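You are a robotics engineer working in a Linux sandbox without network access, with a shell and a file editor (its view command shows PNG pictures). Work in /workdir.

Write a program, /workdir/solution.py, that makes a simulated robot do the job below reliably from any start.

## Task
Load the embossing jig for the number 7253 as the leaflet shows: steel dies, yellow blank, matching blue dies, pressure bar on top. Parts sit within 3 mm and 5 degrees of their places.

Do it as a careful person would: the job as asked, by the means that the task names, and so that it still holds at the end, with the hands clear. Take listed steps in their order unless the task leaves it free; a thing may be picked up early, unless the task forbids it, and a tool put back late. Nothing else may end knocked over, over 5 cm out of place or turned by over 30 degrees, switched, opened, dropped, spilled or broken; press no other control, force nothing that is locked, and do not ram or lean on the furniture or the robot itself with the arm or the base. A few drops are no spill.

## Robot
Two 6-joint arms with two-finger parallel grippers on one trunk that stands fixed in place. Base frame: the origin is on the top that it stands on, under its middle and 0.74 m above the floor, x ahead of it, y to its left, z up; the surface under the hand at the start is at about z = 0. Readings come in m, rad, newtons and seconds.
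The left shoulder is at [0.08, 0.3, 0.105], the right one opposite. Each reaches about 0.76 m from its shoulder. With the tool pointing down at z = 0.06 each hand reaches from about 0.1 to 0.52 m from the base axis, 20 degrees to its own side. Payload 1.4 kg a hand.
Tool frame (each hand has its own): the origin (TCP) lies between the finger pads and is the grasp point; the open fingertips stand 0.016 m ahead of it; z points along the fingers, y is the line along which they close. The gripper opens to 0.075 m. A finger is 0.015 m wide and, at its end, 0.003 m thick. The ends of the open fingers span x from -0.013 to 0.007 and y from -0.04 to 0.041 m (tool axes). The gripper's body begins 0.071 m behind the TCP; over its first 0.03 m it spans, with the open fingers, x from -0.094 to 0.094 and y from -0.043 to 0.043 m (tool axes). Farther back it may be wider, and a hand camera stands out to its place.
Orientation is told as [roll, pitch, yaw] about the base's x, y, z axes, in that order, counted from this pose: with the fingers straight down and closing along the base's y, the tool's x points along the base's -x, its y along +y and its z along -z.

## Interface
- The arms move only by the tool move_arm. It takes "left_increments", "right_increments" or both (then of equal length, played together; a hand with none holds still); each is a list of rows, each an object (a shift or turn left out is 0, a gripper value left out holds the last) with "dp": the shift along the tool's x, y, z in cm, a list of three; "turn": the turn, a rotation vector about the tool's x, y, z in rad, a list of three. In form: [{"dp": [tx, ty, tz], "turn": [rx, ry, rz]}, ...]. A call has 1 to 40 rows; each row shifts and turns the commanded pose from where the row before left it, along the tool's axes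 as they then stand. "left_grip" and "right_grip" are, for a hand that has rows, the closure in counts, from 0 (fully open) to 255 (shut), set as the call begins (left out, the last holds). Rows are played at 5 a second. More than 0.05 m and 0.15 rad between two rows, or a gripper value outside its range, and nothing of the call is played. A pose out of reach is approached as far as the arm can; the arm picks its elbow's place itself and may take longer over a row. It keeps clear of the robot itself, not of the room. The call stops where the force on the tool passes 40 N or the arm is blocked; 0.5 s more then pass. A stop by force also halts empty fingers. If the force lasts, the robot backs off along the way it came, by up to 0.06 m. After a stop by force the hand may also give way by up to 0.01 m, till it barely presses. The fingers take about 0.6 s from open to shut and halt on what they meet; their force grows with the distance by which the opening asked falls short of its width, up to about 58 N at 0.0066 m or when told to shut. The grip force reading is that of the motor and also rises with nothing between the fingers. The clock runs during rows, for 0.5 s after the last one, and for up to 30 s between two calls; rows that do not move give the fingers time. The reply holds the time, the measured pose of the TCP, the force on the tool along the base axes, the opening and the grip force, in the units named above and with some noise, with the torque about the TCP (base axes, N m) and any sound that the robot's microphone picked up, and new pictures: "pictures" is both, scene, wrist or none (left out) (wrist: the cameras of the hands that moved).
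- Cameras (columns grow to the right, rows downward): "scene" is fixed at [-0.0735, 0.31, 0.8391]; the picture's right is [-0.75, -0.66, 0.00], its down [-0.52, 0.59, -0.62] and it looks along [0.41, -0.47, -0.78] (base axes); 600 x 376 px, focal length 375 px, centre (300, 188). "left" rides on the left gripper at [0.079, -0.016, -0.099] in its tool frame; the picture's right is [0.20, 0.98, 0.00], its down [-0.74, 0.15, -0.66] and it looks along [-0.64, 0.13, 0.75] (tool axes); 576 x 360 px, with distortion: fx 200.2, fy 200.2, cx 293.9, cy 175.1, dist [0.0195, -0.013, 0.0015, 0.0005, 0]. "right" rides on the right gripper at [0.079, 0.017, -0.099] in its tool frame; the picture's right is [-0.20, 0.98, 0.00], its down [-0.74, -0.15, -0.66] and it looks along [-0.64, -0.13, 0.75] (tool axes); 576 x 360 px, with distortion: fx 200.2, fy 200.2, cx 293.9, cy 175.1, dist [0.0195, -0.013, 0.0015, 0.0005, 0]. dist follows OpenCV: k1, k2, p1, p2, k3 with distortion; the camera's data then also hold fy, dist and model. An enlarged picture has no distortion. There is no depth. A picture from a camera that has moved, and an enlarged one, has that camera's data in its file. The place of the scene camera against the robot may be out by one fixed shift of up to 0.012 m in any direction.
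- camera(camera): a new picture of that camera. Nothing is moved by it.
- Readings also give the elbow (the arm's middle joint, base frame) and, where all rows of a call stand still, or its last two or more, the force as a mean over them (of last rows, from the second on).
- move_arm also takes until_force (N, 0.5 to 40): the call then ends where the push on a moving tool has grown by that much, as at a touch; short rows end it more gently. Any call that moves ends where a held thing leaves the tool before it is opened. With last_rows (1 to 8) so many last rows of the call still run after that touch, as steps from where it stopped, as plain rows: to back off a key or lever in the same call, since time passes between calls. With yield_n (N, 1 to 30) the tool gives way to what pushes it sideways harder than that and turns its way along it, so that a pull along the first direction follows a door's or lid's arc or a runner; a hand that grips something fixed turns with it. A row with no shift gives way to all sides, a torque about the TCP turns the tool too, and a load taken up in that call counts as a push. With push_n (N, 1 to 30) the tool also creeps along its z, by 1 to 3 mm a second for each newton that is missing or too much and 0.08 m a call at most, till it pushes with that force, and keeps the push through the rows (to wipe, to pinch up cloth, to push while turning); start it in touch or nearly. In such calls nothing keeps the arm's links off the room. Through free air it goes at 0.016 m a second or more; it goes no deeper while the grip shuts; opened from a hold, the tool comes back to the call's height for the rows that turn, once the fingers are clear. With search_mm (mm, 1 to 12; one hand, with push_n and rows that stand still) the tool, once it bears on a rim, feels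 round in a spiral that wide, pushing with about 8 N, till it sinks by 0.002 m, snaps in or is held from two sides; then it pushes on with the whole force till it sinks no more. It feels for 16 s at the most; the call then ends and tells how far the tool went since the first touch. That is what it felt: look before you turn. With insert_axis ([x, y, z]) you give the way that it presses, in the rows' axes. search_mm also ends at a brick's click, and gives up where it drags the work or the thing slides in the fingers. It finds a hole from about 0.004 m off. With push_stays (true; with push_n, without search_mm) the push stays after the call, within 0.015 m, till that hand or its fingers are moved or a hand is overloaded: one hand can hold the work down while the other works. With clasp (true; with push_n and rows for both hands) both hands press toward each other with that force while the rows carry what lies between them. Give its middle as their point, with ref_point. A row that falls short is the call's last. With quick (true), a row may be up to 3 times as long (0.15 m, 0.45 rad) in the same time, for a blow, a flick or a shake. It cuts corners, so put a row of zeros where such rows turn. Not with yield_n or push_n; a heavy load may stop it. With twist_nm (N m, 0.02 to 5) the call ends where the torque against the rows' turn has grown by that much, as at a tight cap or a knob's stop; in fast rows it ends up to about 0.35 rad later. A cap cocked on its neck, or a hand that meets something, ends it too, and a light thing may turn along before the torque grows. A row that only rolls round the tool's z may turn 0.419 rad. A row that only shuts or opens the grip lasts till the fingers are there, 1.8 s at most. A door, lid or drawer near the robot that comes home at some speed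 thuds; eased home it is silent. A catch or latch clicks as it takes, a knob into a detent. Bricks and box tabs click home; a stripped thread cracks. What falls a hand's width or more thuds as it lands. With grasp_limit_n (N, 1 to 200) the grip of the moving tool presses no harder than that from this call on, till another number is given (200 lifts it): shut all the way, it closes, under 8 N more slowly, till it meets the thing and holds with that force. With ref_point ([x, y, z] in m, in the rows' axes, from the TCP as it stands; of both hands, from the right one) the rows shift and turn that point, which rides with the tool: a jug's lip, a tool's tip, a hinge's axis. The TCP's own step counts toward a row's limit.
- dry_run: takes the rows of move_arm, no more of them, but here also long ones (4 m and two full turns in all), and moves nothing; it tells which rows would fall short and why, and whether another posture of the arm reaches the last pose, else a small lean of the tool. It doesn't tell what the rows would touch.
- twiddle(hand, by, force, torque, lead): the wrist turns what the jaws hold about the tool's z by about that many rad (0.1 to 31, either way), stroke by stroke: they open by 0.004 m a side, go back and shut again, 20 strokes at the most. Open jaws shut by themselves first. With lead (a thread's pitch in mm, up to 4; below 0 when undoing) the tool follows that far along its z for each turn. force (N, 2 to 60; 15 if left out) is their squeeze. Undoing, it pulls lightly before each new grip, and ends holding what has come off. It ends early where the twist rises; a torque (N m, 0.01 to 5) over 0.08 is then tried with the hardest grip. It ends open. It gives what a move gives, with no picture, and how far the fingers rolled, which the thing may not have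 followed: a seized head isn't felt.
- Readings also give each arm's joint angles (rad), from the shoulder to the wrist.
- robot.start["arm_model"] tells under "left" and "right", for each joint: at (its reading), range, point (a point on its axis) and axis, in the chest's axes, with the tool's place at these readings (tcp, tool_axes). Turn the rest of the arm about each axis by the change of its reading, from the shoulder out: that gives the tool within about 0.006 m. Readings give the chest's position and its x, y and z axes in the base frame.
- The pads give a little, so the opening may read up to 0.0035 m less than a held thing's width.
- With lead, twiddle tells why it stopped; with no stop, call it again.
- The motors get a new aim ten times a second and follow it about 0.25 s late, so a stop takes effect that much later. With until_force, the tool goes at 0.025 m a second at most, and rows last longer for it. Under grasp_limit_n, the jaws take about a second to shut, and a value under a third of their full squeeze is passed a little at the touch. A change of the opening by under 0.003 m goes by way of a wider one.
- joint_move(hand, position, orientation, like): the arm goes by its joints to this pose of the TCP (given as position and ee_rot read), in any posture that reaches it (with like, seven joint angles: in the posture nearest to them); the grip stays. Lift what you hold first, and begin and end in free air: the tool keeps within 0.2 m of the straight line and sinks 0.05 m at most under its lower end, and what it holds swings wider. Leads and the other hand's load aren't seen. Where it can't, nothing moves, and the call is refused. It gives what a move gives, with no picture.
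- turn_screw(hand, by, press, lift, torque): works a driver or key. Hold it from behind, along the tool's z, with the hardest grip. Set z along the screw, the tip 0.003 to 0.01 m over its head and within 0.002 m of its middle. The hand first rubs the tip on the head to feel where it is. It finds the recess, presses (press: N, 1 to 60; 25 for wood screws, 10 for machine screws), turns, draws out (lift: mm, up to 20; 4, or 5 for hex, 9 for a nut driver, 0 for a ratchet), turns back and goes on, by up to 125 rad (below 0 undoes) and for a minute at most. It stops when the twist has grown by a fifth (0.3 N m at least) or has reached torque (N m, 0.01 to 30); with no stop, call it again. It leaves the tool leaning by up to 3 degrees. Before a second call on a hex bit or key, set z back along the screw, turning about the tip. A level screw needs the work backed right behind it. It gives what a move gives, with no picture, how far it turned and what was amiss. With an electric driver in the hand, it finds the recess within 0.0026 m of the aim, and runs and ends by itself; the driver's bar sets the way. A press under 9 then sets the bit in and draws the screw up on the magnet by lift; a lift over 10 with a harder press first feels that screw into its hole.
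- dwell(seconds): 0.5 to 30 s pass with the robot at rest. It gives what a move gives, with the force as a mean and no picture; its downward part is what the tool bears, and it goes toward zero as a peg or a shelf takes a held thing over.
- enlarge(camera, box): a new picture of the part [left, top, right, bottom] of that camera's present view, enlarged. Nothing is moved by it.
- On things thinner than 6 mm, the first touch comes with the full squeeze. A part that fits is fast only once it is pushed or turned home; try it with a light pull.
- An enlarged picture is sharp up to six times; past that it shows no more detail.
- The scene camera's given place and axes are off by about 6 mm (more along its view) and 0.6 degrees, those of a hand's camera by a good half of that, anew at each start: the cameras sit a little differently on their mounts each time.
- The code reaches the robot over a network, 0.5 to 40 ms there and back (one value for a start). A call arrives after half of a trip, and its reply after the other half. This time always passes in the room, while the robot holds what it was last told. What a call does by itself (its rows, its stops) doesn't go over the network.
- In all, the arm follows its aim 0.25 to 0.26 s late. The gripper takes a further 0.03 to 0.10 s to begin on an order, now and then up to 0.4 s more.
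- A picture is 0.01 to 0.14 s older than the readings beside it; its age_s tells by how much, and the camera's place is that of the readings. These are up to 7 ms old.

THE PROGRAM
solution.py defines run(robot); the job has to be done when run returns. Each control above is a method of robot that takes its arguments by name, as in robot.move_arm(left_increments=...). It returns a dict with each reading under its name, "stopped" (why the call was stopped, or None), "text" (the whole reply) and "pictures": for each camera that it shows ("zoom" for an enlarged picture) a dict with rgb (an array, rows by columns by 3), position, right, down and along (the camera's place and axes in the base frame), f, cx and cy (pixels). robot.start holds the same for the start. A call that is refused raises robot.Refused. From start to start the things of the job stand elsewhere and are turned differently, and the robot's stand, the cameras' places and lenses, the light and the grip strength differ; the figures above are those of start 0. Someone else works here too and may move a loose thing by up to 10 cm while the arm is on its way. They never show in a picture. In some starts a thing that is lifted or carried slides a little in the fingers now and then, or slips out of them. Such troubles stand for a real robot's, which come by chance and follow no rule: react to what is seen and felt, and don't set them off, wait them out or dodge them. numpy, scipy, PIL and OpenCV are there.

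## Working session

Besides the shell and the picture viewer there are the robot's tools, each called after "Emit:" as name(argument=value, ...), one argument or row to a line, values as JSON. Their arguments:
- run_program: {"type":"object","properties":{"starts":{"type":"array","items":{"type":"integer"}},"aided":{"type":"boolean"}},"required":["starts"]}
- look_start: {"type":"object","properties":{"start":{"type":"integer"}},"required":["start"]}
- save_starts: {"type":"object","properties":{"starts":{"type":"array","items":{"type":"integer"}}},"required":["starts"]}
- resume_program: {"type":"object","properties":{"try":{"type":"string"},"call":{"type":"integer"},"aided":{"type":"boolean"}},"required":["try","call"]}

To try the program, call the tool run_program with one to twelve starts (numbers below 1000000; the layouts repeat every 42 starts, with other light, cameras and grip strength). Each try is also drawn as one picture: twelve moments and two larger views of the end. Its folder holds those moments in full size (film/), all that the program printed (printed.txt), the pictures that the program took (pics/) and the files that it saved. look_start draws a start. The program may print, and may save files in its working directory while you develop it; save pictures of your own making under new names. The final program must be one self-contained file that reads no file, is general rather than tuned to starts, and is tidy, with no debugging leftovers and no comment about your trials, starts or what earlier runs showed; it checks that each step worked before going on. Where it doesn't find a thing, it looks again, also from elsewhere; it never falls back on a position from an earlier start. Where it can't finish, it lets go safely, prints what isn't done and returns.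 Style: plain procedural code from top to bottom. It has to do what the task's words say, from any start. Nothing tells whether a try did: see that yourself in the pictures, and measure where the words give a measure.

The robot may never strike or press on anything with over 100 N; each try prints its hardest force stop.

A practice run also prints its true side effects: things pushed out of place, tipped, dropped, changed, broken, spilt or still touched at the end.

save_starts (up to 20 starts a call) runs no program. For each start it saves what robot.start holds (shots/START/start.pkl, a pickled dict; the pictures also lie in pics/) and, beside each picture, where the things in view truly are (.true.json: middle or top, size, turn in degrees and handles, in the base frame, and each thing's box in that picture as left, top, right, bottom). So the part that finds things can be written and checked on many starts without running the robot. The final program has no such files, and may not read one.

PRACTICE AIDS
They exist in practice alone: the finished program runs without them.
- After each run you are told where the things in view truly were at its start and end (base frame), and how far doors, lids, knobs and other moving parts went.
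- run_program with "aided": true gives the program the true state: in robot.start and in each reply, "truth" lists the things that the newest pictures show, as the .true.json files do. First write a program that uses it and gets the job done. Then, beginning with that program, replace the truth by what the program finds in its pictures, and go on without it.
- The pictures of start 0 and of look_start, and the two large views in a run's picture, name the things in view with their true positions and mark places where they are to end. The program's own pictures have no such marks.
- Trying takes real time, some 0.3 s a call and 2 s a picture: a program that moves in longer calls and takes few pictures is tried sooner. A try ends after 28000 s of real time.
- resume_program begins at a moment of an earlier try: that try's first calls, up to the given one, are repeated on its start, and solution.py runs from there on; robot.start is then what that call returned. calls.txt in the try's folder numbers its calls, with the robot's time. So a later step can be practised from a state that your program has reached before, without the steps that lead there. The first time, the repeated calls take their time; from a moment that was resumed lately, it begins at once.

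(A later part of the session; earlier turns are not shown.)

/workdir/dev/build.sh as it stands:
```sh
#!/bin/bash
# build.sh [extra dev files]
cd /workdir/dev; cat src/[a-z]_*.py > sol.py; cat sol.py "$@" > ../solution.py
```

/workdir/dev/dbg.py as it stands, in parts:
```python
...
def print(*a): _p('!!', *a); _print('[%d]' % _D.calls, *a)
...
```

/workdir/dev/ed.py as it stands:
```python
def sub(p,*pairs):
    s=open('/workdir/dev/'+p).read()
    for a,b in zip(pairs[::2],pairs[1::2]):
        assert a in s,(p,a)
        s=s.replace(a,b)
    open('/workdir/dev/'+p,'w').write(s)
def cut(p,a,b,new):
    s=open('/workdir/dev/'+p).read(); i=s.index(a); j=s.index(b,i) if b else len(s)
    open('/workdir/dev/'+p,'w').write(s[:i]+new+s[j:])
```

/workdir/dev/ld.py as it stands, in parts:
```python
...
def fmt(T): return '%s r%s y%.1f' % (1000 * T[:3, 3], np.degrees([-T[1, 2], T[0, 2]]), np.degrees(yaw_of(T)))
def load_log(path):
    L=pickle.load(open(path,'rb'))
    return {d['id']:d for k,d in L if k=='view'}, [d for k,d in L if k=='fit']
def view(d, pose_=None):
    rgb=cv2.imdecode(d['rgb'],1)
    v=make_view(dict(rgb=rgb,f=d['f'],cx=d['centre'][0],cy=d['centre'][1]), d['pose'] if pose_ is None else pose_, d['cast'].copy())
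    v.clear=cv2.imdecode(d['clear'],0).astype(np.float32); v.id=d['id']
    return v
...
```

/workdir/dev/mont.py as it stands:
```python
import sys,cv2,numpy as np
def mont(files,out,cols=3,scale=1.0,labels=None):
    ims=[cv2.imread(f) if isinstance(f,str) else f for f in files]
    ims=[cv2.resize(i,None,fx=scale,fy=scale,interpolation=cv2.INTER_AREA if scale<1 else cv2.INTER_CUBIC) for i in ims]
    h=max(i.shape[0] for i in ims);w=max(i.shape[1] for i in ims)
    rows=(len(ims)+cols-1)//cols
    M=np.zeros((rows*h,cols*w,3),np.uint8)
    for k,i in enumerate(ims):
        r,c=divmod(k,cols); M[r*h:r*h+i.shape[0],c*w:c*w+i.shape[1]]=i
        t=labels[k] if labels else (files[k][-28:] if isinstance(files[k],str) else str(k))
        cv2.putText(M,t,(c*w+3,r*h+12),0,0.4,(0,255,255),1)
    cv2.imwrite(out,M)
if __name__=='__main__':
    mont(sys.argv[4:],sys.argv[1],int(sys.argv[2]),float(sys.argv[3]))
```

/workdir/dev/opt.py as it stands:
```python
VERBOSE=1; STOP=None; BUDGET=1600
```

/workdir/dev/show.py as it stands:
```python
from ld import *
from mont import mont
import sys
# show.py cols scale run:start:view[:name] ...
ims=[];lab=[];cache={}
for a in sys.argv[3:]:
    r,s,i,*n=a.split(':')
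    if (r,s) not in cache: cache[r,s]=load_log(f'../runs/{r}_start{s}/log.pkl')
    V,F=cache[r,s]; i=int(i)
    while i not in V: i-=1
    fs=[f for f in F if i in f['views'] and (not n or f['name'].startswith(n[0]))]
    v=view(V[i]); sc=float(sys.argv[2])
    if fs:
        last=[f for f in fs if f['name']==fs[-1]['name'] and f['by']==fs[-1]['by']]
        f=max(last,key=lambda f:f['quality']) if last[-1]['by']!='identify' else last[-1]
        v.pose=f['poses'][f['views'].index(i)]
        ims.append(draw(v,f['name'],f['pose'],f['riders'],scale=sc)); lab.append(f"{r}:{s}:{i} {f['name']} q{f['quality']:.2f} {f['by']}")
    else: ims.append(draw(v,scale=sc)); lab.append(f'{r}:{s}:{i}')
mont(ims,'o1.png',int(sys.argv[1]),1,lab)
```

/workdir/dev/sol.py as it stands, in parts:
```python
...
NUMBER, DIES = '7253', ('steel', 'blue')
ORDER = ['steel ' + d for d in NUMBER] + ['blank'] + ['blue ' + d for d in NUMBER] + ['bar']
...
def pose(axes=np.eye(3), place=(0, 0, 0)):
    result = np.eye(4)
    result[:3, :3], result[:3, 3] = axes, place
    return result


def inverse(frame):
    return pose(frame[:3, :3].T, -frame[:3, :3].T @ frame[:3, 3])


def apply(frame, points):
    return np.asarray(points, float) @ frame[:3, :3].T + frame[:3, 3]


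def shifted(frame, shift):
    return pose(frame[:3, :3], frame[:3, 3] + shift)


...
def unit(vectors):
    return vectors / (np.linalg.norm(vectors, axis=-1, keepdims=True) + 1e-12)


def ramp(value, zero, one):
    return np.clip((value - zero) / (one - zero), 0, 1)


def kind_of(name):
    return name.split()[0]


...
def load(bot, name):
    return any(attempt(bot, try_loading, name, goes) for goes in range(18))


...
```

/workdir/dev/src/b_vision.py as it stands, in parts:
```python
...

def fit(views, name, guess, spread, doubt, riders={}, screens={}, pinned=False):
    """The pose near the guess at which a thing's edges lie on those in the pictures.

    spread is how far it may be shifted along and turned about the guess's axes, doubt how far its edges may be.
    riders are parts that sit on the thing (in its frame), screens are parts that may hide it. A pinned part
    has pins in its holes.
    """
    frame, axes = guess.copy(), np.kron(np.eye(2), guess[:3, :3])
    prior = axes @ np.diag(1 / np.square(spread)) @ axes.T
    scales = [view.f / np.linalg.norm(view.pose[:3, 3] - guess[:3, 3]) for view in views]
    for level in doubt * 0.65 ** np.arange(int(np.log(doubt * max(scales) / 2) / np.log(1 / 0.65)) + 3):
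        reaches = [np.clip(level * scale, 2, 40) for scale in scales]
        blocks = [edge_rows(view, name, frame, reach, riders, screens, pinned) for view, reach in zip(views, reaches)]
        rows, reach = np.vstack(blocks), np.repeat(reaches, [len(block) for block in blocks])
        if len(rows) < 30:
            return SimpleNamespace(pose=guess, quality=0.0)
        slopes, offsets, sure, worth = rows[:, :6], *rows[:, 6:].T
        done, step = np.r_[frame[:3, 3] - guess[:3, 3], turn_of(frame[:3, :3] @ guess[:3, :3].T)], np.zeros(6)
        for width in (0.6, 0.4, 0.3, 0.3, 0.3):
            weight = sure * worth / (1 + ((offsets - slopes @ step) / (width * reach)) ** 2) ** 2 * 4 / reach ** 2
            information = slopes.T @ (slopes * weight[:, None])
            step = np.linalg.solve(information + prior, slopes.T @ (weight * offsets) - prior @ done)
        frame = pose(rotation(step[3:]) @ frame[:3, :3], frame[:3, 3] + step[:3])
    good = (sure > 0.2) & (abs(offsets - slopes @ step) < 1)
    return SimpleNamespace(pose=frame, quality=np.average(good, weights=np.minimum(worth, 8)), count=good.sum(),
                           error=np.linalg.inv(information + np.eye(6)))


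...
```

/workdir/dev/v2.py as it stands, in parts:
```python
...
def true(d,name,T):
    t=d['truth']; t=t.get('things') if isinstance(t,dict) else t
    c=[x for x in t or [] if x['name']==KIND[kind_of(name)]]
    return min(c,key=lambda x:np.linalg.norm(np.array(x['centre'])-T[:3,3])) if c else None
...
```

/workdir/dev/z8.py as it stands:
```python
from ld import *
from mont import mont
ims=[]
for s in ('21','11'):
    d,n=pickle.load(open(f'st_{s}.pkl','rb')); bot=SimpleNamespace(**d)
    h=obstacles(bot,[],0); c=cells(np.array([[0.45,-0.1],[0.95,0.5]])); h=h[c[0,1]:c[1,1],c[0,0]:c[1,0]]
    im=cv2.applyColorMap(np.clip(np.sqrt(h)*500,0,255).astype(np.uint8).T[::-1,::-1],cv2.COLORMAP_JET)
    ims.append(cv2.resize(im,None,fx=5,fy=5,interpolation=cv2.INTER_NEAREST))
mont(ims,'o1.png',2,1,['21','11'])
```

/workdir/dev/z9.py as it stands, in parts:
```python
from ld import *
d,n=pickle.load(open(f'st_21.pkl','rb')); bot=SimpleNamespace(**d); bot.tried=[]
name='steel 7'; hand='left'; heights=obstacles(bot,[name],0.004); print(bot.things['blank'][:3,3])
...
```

```bash
cd /workdir/dev; cp ../runs/028_start21/state_steel7.pkl st_21b.pkl; sed -i "s/f'st_21.pkl'/'st_21b.pkl'/" z9.py; python z9.py | cut -c1-200; sed -i "s/('21','11')/('21','21b')/; s/\[\[0.45,-0.1\],\[0.95,0.5\]\]/[[0.4,0.0],[0.95,0.6]]/" z8.py; python z8.py; python - <<'EOF'
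import json
t=json.load(open('/workdir/shots/21/pics/000_scene.true.json')); t=t['things'] if isinstance(t,dict) else t
for x in t: print(x['name'],x['centre'],x['size'],x['yaw'])
EOF
```

```text
[0.6 0.2 0. ]
at [740.5 207.4] grasp 99
   [ 0.4 30. ] swept False roll 1.5 tilt 49 clear -2 pt 126 [673.3  86.   91.7] roll -1.5 tilt 49 clear -41 pt 54 [699.4  88.8 102.1]
   [ 0.7 60. ] swept False roll 1.5 tilt 49 clear -2 pt 126 [673.3  86.   91.7] roll -1.5 tilt 49 clear -41 pt 54 [699.4  88.8 102.1]
   [-7.4 29.1] swept False roll 1.5 tilt 52 clear -10 pt 126 [679.7  86.7  88.8] roll -1.5 tilt 52 clear -47 pt 54 [705.2  89.7 100.5]
   [-14.8  58.1] swept False roll 1.5 tilt 52 clear -10 pt 126 [679.7  86.7  88.8] roll -1.5 tilt 52 clear -47 pt 54 [705.2  89.7 100.5]
   [-14.7  26.2] swept False roll 1.5 tilt 54 clear -29 pt 126 [687.2  88.1  85.6] roll -1.5 tilt 54 clear -52 pt 52 [694.6  92.3  74.2]
   [-29.4  52.3] swept True roll 1.5 tilt 54 clear -29 pt 126 [687.2  88.1  85.6] roll -1.5 tilt 54 clear -52 pt 52 [694.6  92.3  74.2]
at [740.5 237.4] grasp 99
   [ 0.4 30. ] swept False roll 1.5 tilt 49 clear 7 pt 110 [649.1 224.2  28.1] roll -1.5 tilt 49 clear 7 pt 104 [655.2 242.5  28.1]
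   [ 0.7 60. ] swept False roll 1.5 tilt 49 clear 7 pt 110 [649.1 224.2  28.1] roll -1.5 tilt 49 clear 7 pt 104 [655.2 242.5  28.1]
   [-7.4 29.1] swept False roll 1.5 tilt 52 clear 2 pt 110 [648.  223.4  23.3] roll -1.5 tilt 52 clear 2 pt 104 [652.5 276.7  23.3]
   [-14.8  58.1] swept False roll 1.5 tilt 52 clear 2 pt 47 [678.  241.3  23.2] roll -1.5 tilt 52 clear 2 pt 104 [652.5 276.7  23.3]
   [-14.7  26.2] swept False roll 1.5 tilt 54 clear -3 pt 110 [648.7 220.9  18.4] roll -1.5 tilt 54 clear -3 pt 104 [674.7 243.4  18.4]
   [-29.4  52.3] swept False roll 1.5 tilt 54 clear -3 pt 110 [648.7 220.9  18.4] roll -1.5 tilt 54 clear -3 pt 104 [674.7 243.4  18.4]
at [740.5 267.4] grasp 99
   [ 0.4 30. ] swept False roll 1.5 tilt 46 clear 12 pt 110 [649.3 222.4  32.9] roll -1.5 tilt 46 clear 12 pt 104 [654.2 268.7  32.9]
   [ 0.7 60. ] swept False roll 1.5 tilt 46 clear 12 pt 110 [649.3 222.4  32.9] roll -1.5 tilt 46 clear 12 pt 104 [654.2 268.7  32.9]
   [-7.4 29.1] swept False roll 1.5 tilt 49 clear 7 pt 110 [656.2 222.4  28.1] roll -1.5 tilt 49 clear 8 pt 97 [662.3 253.4  28.9]
   [-14.8  58.1] swept False roll 1.5 tilt 49 clear 7 pt 110 [656.2 222.4  28.1] roll -1.5 tilt 49 clear 8 pt 97 [662.3 253.4  28.9]
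   [-14.7  26.2] swept False roll 1.5 tilt 52 clear 2 pt 110 [653.2 240.9  23.3] roll -1.5 tilt 52 clear 3 pt 97 [672.3 254.3  24.1]
   [-29.4  52.3] swept False roll 1.5 tilt 52 clear 2 pt 110 [653.2 240.9  23.3] roll -1.5 tilt 52 clear 3 pt 97 [672.3 254.3  24.1]
at [740.5 297.4] grasp 16.913823359430918
   [ 0.4 30. ] swept False roll 1.5 tilt 46 clear 12 pt 110 [649.8 241.5  32.9] roll -1.5 tilt 46 clear 13 pt 97 [652.6 279.4  33.7]
   [ 0.7 60. ] swept False roll 1.5 tilt 46 clear 12 pt 110 [649.8 241.5  32.9] roll -1.5 tilt 46 clear 13 pt 97 [652.6 279.4  33.7]
   [-7.4 29.1] swept False roll 1.5 tilt 49 clear 7 pt 110 [658.8 241.7  28.1] roll -1.5 tilt 49 clear 9 pt 90 [661.4 264.2  29.7]
   [-14.8  58.1] swept False roll 1.5 tilt 49 clear 7 pt 110 [658.8 241.7  28.1] roll -1.5 tilt 49 clear 9 pt 90 [661.4 264.2  29.7]
   [-14.7  26.2] swept False roll 1.5 tilt 52 clear 2 pt 110 [654.2 266.9  23.3] roll -1.5 tilt 52 clear 5 pt 83 [656.3 274.   25.8]
   [-29.4  52.3] swept False roll 1.5 tilt 52 clear 2 pt 110 [654.2 266.9  23.3] roll -1.5 tilt 52 clear 5 pt 83 [656.3 274.   25.8]
at [710.5 317.4] grasp 9.218882766558545
   [ 0.4 30. ] swept False roll 1.5 tilt 37 clear 18 pt 47 [656.2 264.6  38.5] roll -1.5 tilt 37 clear 20 pt 37 [659. 248.  41.]
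   [ 0.7 60. ] swept False roll 1.5 tilt 37 clear 18 pt 47 [656.2 264.6  38.5] roll -1.5 tilt 37 clear 20 pt 37 [659. 248.  41.]
   [-7.4 29.1] swept False roll 1.5 tilt 40 clear 15 pt 47 [664.7 264.9  35.6] roll -1.5 tilt 40 clear 17 pt 37 [667.3 248.3  38.2]
   [-14.8  58.1] swept False roll 1.5 tilt 40 clear 15 pt 47 [664.7 264.9  35.6] roll -1.5 tilt 40 clear 17 pt 37 [667.3 248.3  38.2]
   [-14.7  26.2] swept False roll 1.5 tilt 43 clear 17 pt 110 [641.3 260.   37.6] roll -1.5 tilt 43 clear 14 pt 37 [676.7 249.3  35.3]
   [-29.4  52.3] swept False roll 1.5 tilt 43 clear 17 pt 110 [641.3 260.   37.6] roll -1.5 tilt 43 clear 14 pt 37 [676.7 249.3  35.3]
embossing jig [0.327, 0.209, 0.036] [0.29, 0.1, 0.071] -152.0
plate blank [0.578, 0.203, 0.019] [0.22, 0.045, 0.001] -142.0
pressure bar [0.408, -0.01, 0.007] [0.26, 0.018, 0.014] -163.0
steel die [0.739, 0.216, 0.008] [0.032, 0.068, 0.016] 90.0
steel die [0.435, 0.403, 0.008] [0.032, 0.068, 0.016] -164.0
steel die [0.536, 0.295, 0.008] [0.032, 0.068, 0.016] 102.0
steel die [0.686, 0.456, 0.008] [0.032, 0.068, 0.016] 116.0
nylon die [0.075, 0.049, 0.007] [0.032, 0.068, 0.014] -124.0
nylon die [0.145, -0.211, 0.007] [0.032, 0.068, 0.014] 83.0
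nylon die [0.208, 0.04, 0.007] [0.032, 0.068, 0.014] 33.0
nylon die [0.1, 0.139, 0.007] [0.032, 0.068, 0.014] 59.0
reflective tape roll [0.255, -0.339, 0.013] [0.076, 0.076, 0.025] 135.0
reflective tape roll [0.361, -0.375, 0.013] [0.076, 0.076, 0.025] 135.0
reflective tape roll [0.449, -0.315, 0.013] [0.076, 0.076, 0.025] 135.0
reflective tape roll [0.269, -0.453, 0.013] [0.076, 0.076, 0.025] 135.0
reflective tape roll [0.17, -0.41, 0.013] [0.076, 0.076, 0.025] 135.0
```

View /workdir/dev/o1.png

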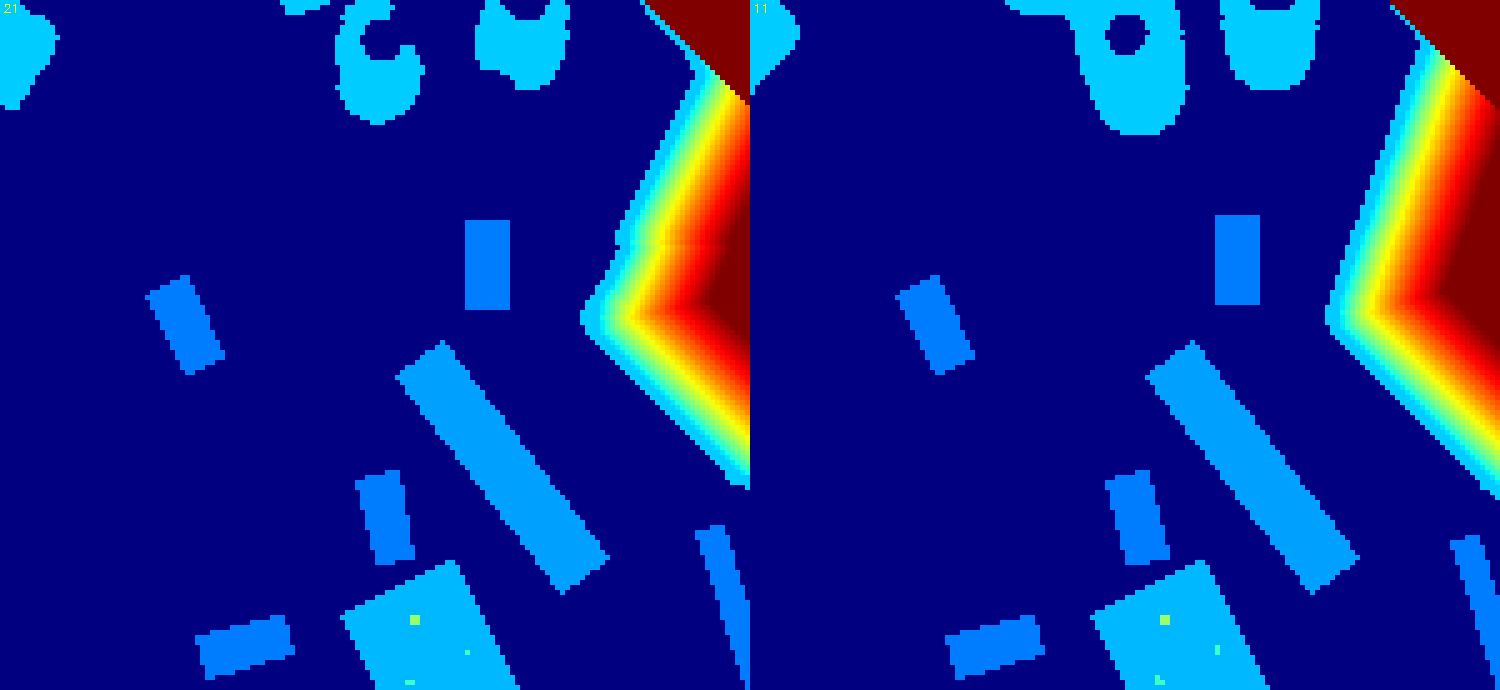

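```bash
cd /workdir/dev; cat > z26.py <<'EOF'
from ld import *
import glob,json,os,sys
K={'steel': 'steel die', 'blue': 'nylon die', 'blank': 'plate blank', 'bar': 'pressure bar', 'jig': 'embossing jig'}
for p in sorted(sum([glob.glob(f'../runs/{r}_*/state_steel7.pkl') for r in sys.argv[1:]],[])):
    s=int(p.split('start')[1].split('/')[0])%42
    if not os.path.exists(f'../shots/{s}'): continue
    t=json.load(open(f'../shots/{s}/pics/000_scene.true.json')); t=t['things'] if isinstance(t,dict) else t
    d,_=pickle.load(open(p,'rb')); o=[]
    for n in ['jig']+ORDER:
        if n not in d['things']: o.append('  --'); continue
        e=min([np.linalg.norm(np.array(x['centre'][:2])-d['things'][n][:2,3]) for x in t if x['name']==K[kind_of(n)]],default=0); o.append('%4.0f'%(1000*e))
    print(p[8:20].ljust(13),*o,' shifts',1000*d['model'][8:11],1000*d['model'][19:22])
EOF
python z26.py 028 021; python - <<'EOF'
from ld import *
V,F=load_log('../runs/028_start21/log.pkl')
for f in F:
    if f['name']=='jig' and f['by'] in('scan','calibrate'): d=V[f['views'][0]]; print(d['id'],d['camera'],fmt(f['pose']),'q%.2f'%f['quality'],'eye',1000*f['poses'][0][:3,3], np.degrees(d.get('q',0)))
EOF
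```

```text
021_start10/     5    4    2    3    3    5    4    2   10    3    5  shifts [19.3  0.2  2.8] [-5.1  0.3  1.4]
021_start11/     5    2    1   12    3    2    5    7    2    3    3  shifts [27.  -3.   1.1] [-9.9  1.2 -4. ]
021_start15/     2    8    5    6    4   17    2    3    3    3    2  shifts [-11.7  -1.2  -0.3] [ 3.9 -0.3  3. ]
021_start16/     3   11   13    8   16   16    5    4    3    5    2  shifts [ 6.8  2.7 -4.9] [-6.6  7.6 -0.9]
021_start17/    10   10    8    9   12   13    4    6    3    4   14  shifts [ 4.9 -1.7 -3.3] [3.8 8.7 5.7]
021_start20/     5    2    6    6    9    3    8    7    6    8    9  shifts [  1.1 -10.2   2. ] [ 0.9  5.1 -1.2]
021_start21/    23   10    2    6    7    7   --    1    5    4    5  shifts [-3.8 -0.5  0.7] [20.1  6.7  2.7]
021_start4/s     4    6    8    0    4    2    8    2    4    7    6  shifts [ 7.  -7.5 -2. ] [17.2  0.8 -2.3]
021_start5/s     5   12   13    9    8   25   11    5    4    1    4  shifts [-9.7 -2.5 -0.4] [-6.6  5.2 -0.7]
021_start7/s     5   11    8    2    3   17    6    6    3    2    5  shifts [ 1.6 -1.4 -3.4] [-5.2 -1.  -0.9]
028_start11/     5    1    1   11    3    3    4    4    2    3   28  shifts [27.3 -3.2  1.2] [-9.9  1.2 -3.4]
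028_start12/     5    6    5    7    5    1    5    5    3    4   16  shifts [11.7  0.5 -4.3] [ 0.6 -1.  -0.6]
028_start17/     9    5    6    5    8    4    3    4    3    5    4  shifts [10.2 -0.1 -5.3] [2.3 8.3 3.9]
028_start20/     5    2    6    6    8    4    7    6    2    8   10  shifts [ 1.2 -9.7  1.6] [ 0.8  4.4 -0.1]
028_start21/    23    9    3    6    7    7    5    1    6    5   13  shifts [-3.6 -0.9  1.2] [19.7  7.   3. ]
028_start25/     2    8   14    4    4    2    2    7   16    3    3  shifts [ 0.1 -5.3 -2.1] [-8.3 -1.   1.1]
028_start26/     3    4    4    2    5   31    3    5    3    3    2  shifts [-2.  -7.  -1.6] [22.5 -2.9 -0.2]
028_start27/     3    2    4    3    3    1    3    2   81    4    3  shifts [ 5.2 -6.8  0.7] [10.4  0.3 -3. ]
028_start28/     6    4    4    4    1    9    4   10    4    8    9  shifts [ 6.6  0.1 -8.9] [-2.   4.5  1.8]
028_start6/s     4    6   14    9    7    4    5    5    4    5    4  shifts [ 1.4 -3.1 -3.3] [-6.1 -3.1  3.1]
028_start8/s     4    5    4    8    3    1    4    3    4    3    6  shifts [-5.8 -4.7  1.5] [-14.    1.5   0.9]
028_start9/s     7   11    9   10   17   13   13   22   15   14   15  shifts [14.6 -2.2 -3.3] [ 4.4 -7.   2.9]
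20 scene [331.2 212.5  11.9] r[ 0.6 -0.5] y27.7 q0.67 eye [684.6 770.4 830.2] 0.0
20 scene [331.2 212.4  12. ] r[ 0.7 -0.4] y-152.3 q0.91 eye [684.6 770.4 830.2] 0.0
23 left [334.1 210.9   5.6] r[ 1.7 -2.2] y-155.7 q0.97 eye [254.4 217.5 429.7] [ 17.4 -25.4  96.9  82.8 -33.9  89.4]
26 left [325.7 211.3   2.6] r[-0.1  1.1] y-155.1 q0.94 eye [379.8 135.5 424.6] [ -5.6   7.8  63.7  82.8 -20.5  90. ]
30 left [326.4 211.7   5.5] r[0.6 0.5] y-152.5 q0.99 eye [343.9 271.4 410.3] [-34.4   0.4  70.5  83.5  19.9 -89.6]
33 left [357.  223.    4.9] r[-1.6 -1.1] y-151.8 q0.83 eye [238.3 276.  415.6] [-57.  -25.7  96.4  82.9  34.1 -90.4]
37 right [352.1 227.4  16.8] r[-1.4 -1.3] y-148.0 q0.33 eye [ 137.  -145.4  503.6] [ 16.9 -25.4  85.5  82.7  47.5 -89.7]
37 right [354.2 221.3  35. ] r[ 1.  -7.5] y-149.0 q0.92 eye [ 137.  -145.4  503.6] [ 16.9 -25.4  85.5  82.7  47.5 -89.7]
40 right [345.4 219.3   6. ] r[0.8 0.1] y-152.1 q0.95 eye [274.9  -7.1 453.9] [ 34.3   7.6  63.5  83.2  35.4 -90.1]
44 right [349.4 212.4   6.2] r[-0.2  0.1] y-153.1 q0.79 eye [ 322.7 -169.9  452.9] [ 57.1   0.3  58.6  83.4 -19.7  89.9]
47 right [350.8 213.2   7.5] r[ 0.1 -0. ] y-153.4 q0.83 eye [ 257.1 -263.4  426.1] [ 57.8 -25.4  85.3  83.6 -20.6  89.8]
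```

```bash
cd /workdir/dev; python - <<'EOF'
from ld import *
V,F=load_log('../runs/028_start21/log.pkl')
for i in (23,30,33,37,47,60):
    while i not in V: i+=1
    t=V[i]['truth']; t=t.get('things') if isinstance(t,dict) else t
    print(i,[(x['centre'],x['yaw']) for x in t if 'jig' in x['name']])
EOF
python show.py 2 1.0 028:21:30:jig 028:21:33:jig 028:21:40:jig 028:21:47:jig
```

```text
23 [([0.327, 0.209, 0.036], -152.0)]
30 [([0.327, 0.209, 0.036], -152.0)]
33 [([0.327, 0.209, 0.036], -152.0)]
37 [([0.327, 0.209, 0.036], -152.0)]
47 [([0.327, 0.209, 0.036], -152.0)]
60 [([0.327, 0.209, 0.036], -152.0)]
```

View /workdir/dev/o1.png

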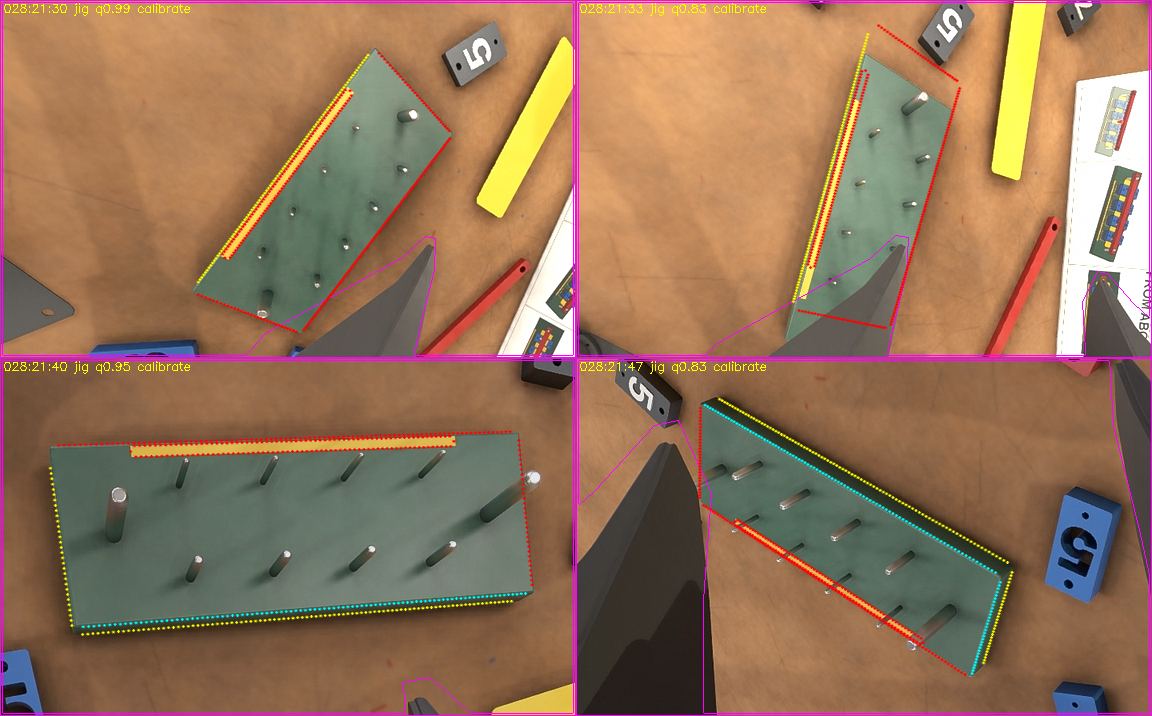

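```bash
cd /workdir/dev; python - <<'EOF'
from ed import *
sub('src/b_vision.py',"""    good = (sure > 0.2) & (abs(offsets - slopes @ step) < 1)
    return SimpleNamespace(pose=frame, quality=np.average(good, weights=np.minimum(worth, 8)), count=good.sum(),
                           error=np.linalg.inv(information + np.eye(6)))
""","""    good, worth = (sure > 0.2) & (abs(offsets - slopes @ step) < 1), np.minimum(worth, 8)
    ends = worth * (abs(unit(slopes[:, :3]) @ frame[:3, int(name != 'jig')]) > 0.55)
    lengthwise = (good @ ends + 0.5) / (ends.sum() + 1)
    return SimpleNamespace(pose=frame, quality=np.average(good, weights=worth) * (0.6 + 0.4 * ramp(lengthwise, 0.2, 0.45)),
                           error=np.linalg.inv(information + np.eye(6)), lw=lengthwise, qa=np.average(good, weights=worth))
""")
EOF
./build.sh dbg.py opt.py; cat > z27.py <<'EOF'
from ld import *
import glob,sol
K={'blank': 'plate blank', 'bar': 'pressure bar', 'jig': 'embossing jig'}
R={}
for r in [p[:-8] for p in sorted(glob.glob('../runs/028_*/log.pkl')+glob.glob('../runs/021_*/log.pkl'))]:
    V,F=load_log(r+'/log.pkl'); n=0
    for f in F:
        if f['name'] not in K or f['quality']<0.5: continue
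        if f['by']=='see_work':
            n+=1
            if n%10: continue
        vs=[view(V[i],p) for i,p in zip(f['views'],f['poses'])]
        g=sol.fit(vs,f['name'],f['pose'],f['spread'],0.002,f['riders'],f['screens'],pinned=f['by']=='sits')
        if g.quality==0: continue
        t=V[f['views'][0]]['truth']; t=t.get('things') if isinstance(t,dict) else t
        c=[x['centre'] for x in t or [] if x['name']==K[f['name']]]
        e=abs(apply(inverse(g.pose),c[0])[int(f['name']!='jig')]) if c else 0
        R.setdefault((f['name'],f['by']),[]).append((g.lw,g.qa,e))
        if g.lw<0.42 and g.qa>0.55: print(r[8:],f['views'][0],f['name'],f['by'],'lw %.2f q %.2f err %.0f'%(g.lw,g.qa,1000*e))
for k,a in R.items(): a=np.array(a); print(k,len(a),'lw pct',np.round(100*np.percentile(a[:,0],[0,5,25,50])),'q',np.round(100*np.percentile(a[:,1],[0,5,25,50])))
EOF
time python z27.py
```

```text
021_start10 571 bar sight lw 0.24 q 0.77 err 3
021_start10 571 bar sight lw 0.28 q 0.88 err 4
021_start15 63 blank scan lw 0.07 q 0.85 err 16
021_start16 288 blank sight lw 0.34 q 0.89 err 1
021_start16 288 blank sight lw 0.34 q 0.89 err 1
021_start16 290 blank sight lw 0.10 q 0.84 err 4
021_start16 295 blank sight lw 0.12 q 0.90 err 5
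021_start16 299 blank sight lw 0.04 q 0.87 err 5
021_start16 301 blank sight lw 0.04 q 0.85 err 5
021_start16 303 blank sight lw 0.04 q 0.87 err 5
021_start16 306 blank see_held lw 0.04 q 0.84 err 6
021_start16 309 blank see_held lw 0.27 q 0.85 err 9
021_start16 326 blank see_held lw 0.35 q 0.82 err 10
021_start16 333 blank see_held lw 0.35 q 0.85 err 10
021_start16 342 blank see_held lw 0.27 q 0.82 err 11
021_start16 346 blank see_held lw 0.12 q 0.80 err 10
021_start16 354 blank see_held lw 0.35 q 0.84 err 10
021_start16 357 blank see_held lw 0.12 q 0.77 err 11
021_start16 362 blank see_held lw 0.12 q 0.78 err 9
021_start16 372 blank see_held lw 0.19 q 0.77 err 10
021_start16 381 blank see_held lw 0.35 q 0.81 err 10
021_start16 390 blank see_held lw 0.19 q 0.77 err 10
021_start16 394 blank see_held lw 0.12 q 0.74 err 9
021_start16 401 blank see_held lw 0.19 q 0.77 err 10
021_start16 405 blank see_held lw 0.12 q 0.72 err 10
021_start16 408 blank see_held lw 0.04 q 0.71 err 5
021_start16 726 bar sight lw 0.23 q 0.78 err 10
021_start16 726 bar sight lw 0.23 q 0.73 err 18
021_start17 355 blank sight lw 0.27 q 0.93 err 11
021_start17 602 bar sight lw 0.24 q 0.86 err 6
021_start17 602 bar sight lw 0.24 q 0.86 err 6
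021_start17 602 bar sight lw 0.23 q 0.81 err 17
021_start17 642 bar sight lw 0.19 q 0.87 err 13
021_start17 642 bar sight lw 0.24 q 0.88 err 13
021_start17 787 bar <genexpr> lw 0.25 q 0.95 err 11
021_start20 493 blank sight lw 0.07 q 0.82 err 13
021_start20 518 blank fit_tumbled lw 0.04 q 0.85 err 16
021_start20 518 blank fit_tumbled lw 0.12 q 0.89 err 6
021_start20 518 blank fit_tumbled lw 0.04 q 0.85 err 16
021_start20 518 blank fit_tumbled lw 0.04 q 0.87 err 14
021_start20 518 blank fit_tumbled lw 0.05 q 0.81 err 18
021_start20 518 blank fit_tumbled lw 0.12 q 0.89 err 2
021_start20 518 blank fit_tumbled lw 0.04 q 0.85 err 15
021_start20 518 blank fit_tumbled lw 0.04 q 0.87 err 14
021_start20 518 blank fit_tumbled lw 0.25 q 0.88 err 21
021_start20 518 blank fit_tumbled lw 0.04 q 0.85 err 16
021_start20 518 blank fit_tumbled lw 0.12 q 0.88 err 2
021_start21 31 jig calibrate lw 0.30 q 0.82 err 32
021_start4 537 bar sight lw 0.23 q 0.85 err 3
021_start4 537 bar sight lw 0.19 q 0.76 err 3
021_start4 537 bar sight lw 0.23 q 0.85 err 3
021_start5 51 blank scan lw 0.07 q 0.82 err 24
021_start5 381 blank sight lw 0.07 q 0.94 err 6
021_start5 611 bar sight lw 0.14 q 0.86 err 9
021_start5 611 bar sight lw 0.19 q 0.86 err 10
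021_start7 351 blank sight lw 0.21 q 0.95 err 5
021_start7 575 bar sight lw 0.28 q 0.84 err 2
021_start7 575 bar sight lw 0.28 q 0.83 err 2
028_start11 52 bar scan lw 0.03 q 0.77 err 26
028_start11 765 bar sight lw 0.20 q 0.85 err 8
028_start11 765 bar sight lw 0.20 q 0.74 err 7
028_start11 765 bar sight lw 0.19 q 0.82 err 18
028_start12 320 blank sight lw 0.36 q 0.88 err 12
028_start12 575 bar sight lw 0.41 q 0.90 err 2
028_start12 575 bar sight lw 0.33 q 0.88 err 2
028_start12 619 bar <genexpr> lw 0.25 q 0.89 err 0
028_start12 619 bar <genexpr> lw 0.25 q 0.89 err 1
028_start17 28 jig calibrate lw 0.23 q 0.73 err 12
028_start17 601 bar sight lw 0.24 q 0.87 err 6
028_start17 601 bar sight lw 0.24 q 0.88 err 6
028_start17 601 bar sight lw 0.18 q 0.82 err 19
028_start17 639 bar sight lw 0.19 q 0.87 err 11
028_start17 639 bar sight lw 0.30 q 0.88 err 12
028_start17 763 bar <genexpr> lw 0.17 q 0.85 err 5
028_start17 763 bar <genexpr> lw 0.17 q 0.85 err 5
028_start20 340 blank sight lw 0.07 q 0.85 err 13
028_start20 633 bar sight lw 0.38 q 0.89 err 7
028_start21 33 jig calibrate lw 0.35 q 0.84 err 33
028_start25 494 blank sight lw 0.14 q 0.94 err 4
028_start27 574 bar sight lw 0.33 q 0.75 err 7
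028_start27 574 bar sight lw 0.18 q 0.78 err 22
028_start28 28 jig scan lw 0.02 q 0.76 err 27
028_start6 287 blank sight lw 0.07 q 0.81 err 16
028_start6 542 bar sight lw 0.41 q 0.84 err 2
028_start6 542 bar sight lw 0.36 q 0.78 err 2
028_start6 542 bar sight lw 0.41 q 0.84 err 2
028_start8 301 blank sight lw 0.21 q 0.97 err 5
028_start8 593 bar sight lw 0.30 q 0.88 err 10
028_start8 593 bar sight lw 0.19 q 0.87 err 12
028_start8 603 bar sight lw 0.21 q 0.90 err 12
028_start8 603 bar sight lw 0.03 q 0.89 err 12
028_start8 603 bar sight lw 0.21 q 0.90 err 12
('jig', 'scan') 40 lw pct [ 2. 49. 83. 95.] q [52. 58. 73. 77.]
('jig', 'calibrate') 160 lw pct [23. 77. 94. 96.] q [60. 80. 87. 91.]
('bar', 'scan') 20 lw pct [ 3. 48. 69. 77.] q [77. 80. 91. 95.]
('blank', 'scan') 20 lw pct [ 7.  7. 95. 97.] q [ 82.  85. 100. 100.]
('jig', 'see_work') 97 lw pct [74. 79. 86. 90.] q [71. 76. 85. 88.]
('blank', 'sight') 180 lw pct [ 4. 14. 86. 93.] q [ 81.  89.  98. 100.]
('blank', 'see_held') 149 lw pct [ 4. 19. 64. 86.] q [71. 79. 94. 98.]
('blank', '<genexpr>') 32 lw pct [43. 57. 64. 71.] q [89. 92. 98. 99.]
('bar', 'sight') 108 lw pct [ 3. 19. 28. 50.] q [73. 77. 87. 97.]
('bar', 'see_held') 130 lw pct [50. 50. 50. 50.] q [62. 69. 95. 97.]
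('bar', '<genexpr>') 28 lw pct [17. 20. 50. 50.] q [80. 81. 83. 85.]
('blank', 'fit_tumbled') 16 lw pct [ 4.  4.  4. 12.] q [81. 84. 85. 88.]
('bar', 'fit_tumbled') 2 lw pct [82. 82. 82. 82.] q [68. 68. 68. 68.]
real	0m47.932s
user	0m46.671s
sys	0m0.791s
```

```bash
cd /workdir/dev; python - <<'EOF'
from ed import *
cut('src/b_vision.py',"    good, worth = (sure","# ----",'''    good, worth = (sure > 0.2) & (abs(offsets - slopes @ step) < 1), np.minimum(worth, 8)
    ends = worth * (abs(slopes[:, :3] @ frame[:3, :2]).argmax(1) == (name != 'jig'))
    return SimpleNamespace(pose=frame, quality=np.average(good, weights=worth), ends=(good @ ends + 0.5) / (ends.sum() + 1),
                           error=np.linalg.inv(information + np.eye(6)))


def fit(views, name, guess, spread, doubt, riders={}, screens={}, pinned=False):
    """The pose near the guess at which a thing's edges lie on those in the pictures, and the share of them that do.

    spread is how far it may be shifted along and turned about the guess's axes, doubt how far its edges may be.
    riders are parts that sit on the thing (in its frame), screens are parts that may hide it. A pinned part
    has pins in its holes. A long thing whose sides fit is slid along them till its ends fit too.
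    """
    first = best = match_edges(views, name, guess, spread, doubt, riders, screens, pinned)
    if kind_of(name) not in DIES and first.quality > 0.5:
        for shift in (0.008, -0.008, 0.018, -0.018, 0.03, -0.03):
            if best.ends < 0.48:
                slid = shifted(first.pose, shift * first.pose[:3, int(name != 'jig')])
                found = match_edges(views, name, slid, spread, 0.006, riders, screens, pinned)
                best = found if found.ends > max(best.ends, 0.3) + 0.1 and found.quality > first.quality - 0.02 else best
    if name == 'jig':
        best.quality *= 0.6 + 0.4 * ramp(best.ends, 0.3, 0.5)
    return best


''')
cut('src/b_vision.py',"def fit(views, name, guess, spread, doubt, riders={}, screens={}, pinned=False):\n    \"\"\"The pose near the guess at which a thing's edges lie on those in the pictures.\n","    frame, axes = guess.copy()",'''def match_edges(views, name, guess, spread, doubt, riders, screens, pinned):
    """Draws a thing's edges onto those in the pictures, from coarse to fine."""
''')
sub('src/b_vision.py',"return SimpleNamespace(pose=guess, quality=0.0)","return SimpleNamespace(pose=guess, quality=0.0, ends=0.0)")
s=open('z27.py').read()
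s=s.replace("g=sol.fit(vs,f['name'],f['pose'],f['spread'],0.002,f['riders'],f['screens'],pinned=f['by']=='sits')","a=(vs,f['name'],f['pose'],f['spread'],0.002,f['riders'],f['screens'],f['by']=='<genexpr>'); g0=sol.match_edges(*a); g=sol.fit(*a) if g0.ends<0.48 else g0; g.lw=g.ends; g.qa=g.quality")
s=s.replace("if g.lw<0.42 and g.qa>0.55: print(r[8:],f['views'][0],f['name'],f['by'],'lw %.2f q %.2f err %.0f'%(g.lw,g.qa,1000*e))","if g0.ends<0.48 and g0.quality>0.55 and c and (r,f['views'][0]) not in R.setdefault(('x','x'),[]): R['x','x'].append((r,f['views'][0])); print(r[8:],f['views'][0],f['name'],f['by'],'lw %.2f q %.2f err %.0f'%(g0.ends,g0.quality,1000*abs(apply(inverse(g0.pose),c[0])[int(f['name']!='jig')])),'-> lw %.2f q %.2f err %.0f'%(g.lw,g.qa,1000*e))")
s=s.replace("for k,a in R.items()","del R['x','x']\nfor k,a in R.items()")
open('z27.py','w').write(s)
EOF
./build.sh dbg.py opt.py; time python z27.py
```

```text
021_start10 42 jig calibrate lw 0.46 q 0.65 err 58 -> lw 0.46 q 0.60 err 58
021_start10 571 bar sight lw 0.23 q 0.77 err 3 -> lw 0.82 q 0.97 err 3
021_start10 654 bar see_held lw 0.28 q 0.73 err 1 -> lw 0.28 q 0.73 err 1
021_start15 63 blank scan lw 0.07 q 0.85 err 16 -> lw 0.93 q 1.00 err 1
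021_start15 533 bar see_held lw 0.20 q 0.79 err 3 -> lw 0.20 q 0.79 err 3
021_start16 288 blank sight lw 0.34 q 0.89 err 1 -> lw 0.66 q 0.94 err 4
021_start16 290 blank sight lw 0.10 q 0.84 err 4 -> lw 0.10 q 0.84 err 4
021_start16 295 blank sight lw 0.12 q 0.90 err 5 -> lw 0.93 q 1.00 err 2
021_start16 299 blank sight lw 0.04 q 0.87 err 5 -> lw 0.93 q 0.99 err 2
021_start16 301 blank sight lw 0.04 q 0.85 err 5 -> lw 0.93 q 0.97 err 1
021_start16 303 blank sight lw 0.04 q 0.87 err 5 -> lw 0.93 q 0.99 err 1
021_start16 306 blank see_held lw 0.04 q 0.84 err 6 -> lw 0.93 q 0.99 err 1
021_start16 309 blank see_held lw 0.27 q 0.85 err 9 -> lw 0.93 q 0.96 err 2
021_start16 315 blank see_held lw 0.42 q 0.90 err 10 -> lw 0.93 q 0.99 err 2
021_start16 322 blank see_held lw 0.42 q 0.87 err 11 -> lw 0.93 q 0.99 err 2
021_start16 326 blank see_held lw 0.35 q 0.82 err 10 -> lw 0.93 q 0.94 err 1
021_start16 333 blank see_held lw 0.35 q 0.85 err 10 -> lw 0.96 q 1.00 err 1
021_start16 342 blank see_held lw 0.27 q 0.82 err 11 -> lw 0.96 q 0.99 err 1
021_start16 346 blank see_held lw 0.12 q 0.80 err 10 -> lw 0.96 q 0.98 err 0
021_start16 354 blank see_held lw 0.35 q 0.84 err 10 -> lw 0.96 q 0.99 err 0
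021_start16 357 blank see_held lw 0.12 q 0.77 err 11 -> lw 0.96 q 1.00 err 1
021_start16 362 blank see_held lw 0.12 q 0.78 err 9 -> lw 0.96 q 0.99 err 0
021_start16 366 blank see_held lw 0.42 q 0.83 err 9 -> lw 0.96 q 1.00 err 0
021_start16 372 blank see_held lw 0.19 q 0.77 err 10 -> lw 0.96 q 1.00 err 0
021_start16 381 blank see_held lw 0.35 q 0.81 err 10 -> lw 0.96 q 1.00 err 1
021_start16 384 blank see_held lw 0.42 q 0.82 err 9 -> lw 0.96 q 1.00 err 1
021_start16 390 blank see_held lw 0.19 q 0.77 err 10 -> lw 0.96 q 0.98 err 1
021_start16 394 blank see_held lw 0.12 q 0.74 err 9 -> lw 0.81 q 0.82 err 19
021_start16 401 blank see_held lw 0.19 q 0.77 err 10 -> lw 0.96 q 1.00 err 1
021_start16 405 blank see_held lw 0.12 q 0.72 err 10 -> lw 0.96 q 1.00 err 1
021_start16 408 blank see_held lw 0.04 q 0.71 err 5 -> lw 0.96 q 1.00 err 5
021_start16 726 bar sight lw 0.47 q 0.78 err 10 -> lw 0.47 q 0.78 err 10
021_start16 733 bar sight lw 0.46 q 0.83 err 11 -> lw 0.46 q 0.83 err 11
021_start16 735 bar sight lw 0.25 q 0.80 err 16 -> lw 0.25 q 0.80 err 16
021_start16 737 bar sight lw 0.25 q 0.81 err 15 -> lw 0.25 q 0.81 err 15
021_start16 740 bar sight lw 0.25 q 0.74 err 5 -> lw 0.25 q 0.74 err 5
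021_start16 806 bar see_held lw 0.27 q 0.70 err 1 -> lw 0.27 q 0.70 err 1
021_start17 780 bar see_held lw 0.17 q 0.78 err 12 -> lw 0.17 q 0.78 err 12
021_start20 493 blank sight lw 0.03 q 0.82 err 13 -> lw 0.97 q 1.00 err 3
021_start20 518 blank fit_tumbled lw 0.04 q 0.85 err 16 -> lw 0.96 q 1.00 err 1
021_start21 31 jig calibrate lw 0.30 q 0.82 err 32 -> lw 0.96 q 0.99 err 1
021_start4 33 jig calibrate lw 0.35 q 0.60 err 9 -> lw 0.76 q 0.84 err 2
021_start4 537 bar sight lw 0.23 q 0.76 err 3 -> lw 0.88 q 0.98 err 3
021_start4 578 bar see_held lw 0.30 q 0.86 err 2 -> lw 0.30 q 0.86 err 2
021_start4 585 bar <genexpr> lw 0.17 q 0.95 err 2 -> lw 0.83 q 0.98 err 5
021_start5 51 blank scan lw 0.07 q 0.82 err 24 -> lw 0.93 q 1.00 err 4
021_start5 708 bar see_held lw 0.21 q 0.84 err 1 -> lw 0.21 q 0.84 err 1
021_start5 715 bar <genexpr> lw 0.25 q 0.99 err 1 -> lw 0.75 q 1.00 err 8
021_start7 575 bar sight lw 0.44 q 0.84 err 2 -> lw 0.77 q 0.94 err 4
021_start7 614 bar see_held lw 0.25 q 0.83 err 2 -> lw 0.25 q 0.83 err 2
021_start7 621 bar <genexpr> lw 0.17 q 0.94 err 2 -> lw 0.50 q 0.99 err 10
028_start11 52 bar scan lw 0.03 q 0.77 err 26 -> lw 0.68 q 0.97 err 2
028_start11 765 bar sight lw 0.44 q 0.85 err 8 -> lw 0.82 q 0.98 err 1
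028_start11 818 bar see_held lw 0.17 q 0.84 err 2 -> lw 0.17 q 0.84 err 2
028_start12 320 blank sight lw 0.13 q 0.88 err 12 -> lw 0.97 q 1.00 err 5
028_start12 612 bar see_held lw 0.08 q 0.89 err 0 -> lw 0.08 q 0.89 err 0
028_start17 28 jig calibrate lw 0.23 q 0.73 err 12 -> lw 0.94 q 0.86 err 4
028_start17 756 bar see_held lw 0.14 q 0.83 err 4 -> lw 0.14 q 0.83 err 4
028_start20 340 blank sight lw 0.03 q 0.85 err 13 -> lw 0.97 q 1.00 err 3
028_start20 700 bar see_held lw 0.28 q 0.85 err 1 -> lw 0.28 q 0.85 err 1
028_start21 33 jig calibrate lw 0.35 q 0.84 err 33 -> lw 0.96 q 0.99 err 1
028_start27 574 bar sight lw 0.33 q 0.75 err 7 -> lw 0.88 q 0.98 err 1
028_start27 616 bar see_held lw 0.24 q 0.85 err 1 -> lw 0.24 q 0.85 err 1
028_start28 28 jig scan lw 0.02 q 0.76 err 27 -> lw 0.74 q 0.91 err 1
028_start28 38 jig calibrate lw 0.46 q 0.63 err 49 -> lw 0.46 q 0.58 err 49
028_start6 287 blank sight lw 0.03 q 0.81 err 16 -> lw 0.97 q 1.00 err 2
028_start6 542 bar sight lw 0.45 q 0.78 err 2 -> lw 0.73 q 0.96 err 4
028_start6 595 bar see_held lw 0.17 q 0.81 err 2 -> lw 0.17 q 0.81 err 2
028_start8 603 bar sight lw 0.47 q 0.89 err 12 -> lw 0.58 q 0.90 err 12
028_start8 668 bar see_held lw 0.20 q 0.82 err 3 -> lw 0.20 q 0.82 err 3
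('jig', 'scan') 40 lw pct [50. 70. 82. 94.] q [58. 60. 73. 81.]
('jig', 'calibrate') 160 lw pct [46. 77. 93. 96.] q [58. 80. 87. 91.]
('bar', 'scan') 20 lw pct [50. 50. 70. 76.] q [80. 84. 91. 96.]
('blank', 'scan') 20 lw pct [90. 93. 95. 97.] q [100. 100. 100. 100.]
('jig', 'see_work') 97 lw pct [74. 80. 86. 90.] q [71. 76. 85. 88.]
('blank', 'sight') 180 lw pct [10. 74. 95. 97.] q [ 84.  96.  99. 100.]
('blank', 'see_held') 149 lw pct [50. 72. 87. 93.] q [81. 90. 97. 99.]
('blank', '<genexpr>') 32 lw pct [50. 53. 87. 89.] q [89. 92. 98. 99.]
('bar', 'sight') 108 lw pct [25. 48. 61. 87.] q [74. 81. 88. 98.]
('bar', 'see_held') 130 lw pct [ 8. 21. 75. 83.] q [62. 69. 95. 97.]
('bar', '<genexpr>') 28 lw pct [50. 50. 75. 83.] q [ 97.  98. 100. 100.]
('blank', 'fit_tumbled') 16 lw pct [ 4.  4. 12. 96.] q [ 86.  87.  88. 100.]
('bar', 'fit_tumbled') 2 lw pct [82. 82. 82. 82.] q [68. 68. 68. 68.]
real	0m53.962s
user	0m53.355s
sys	0m0.491s
```

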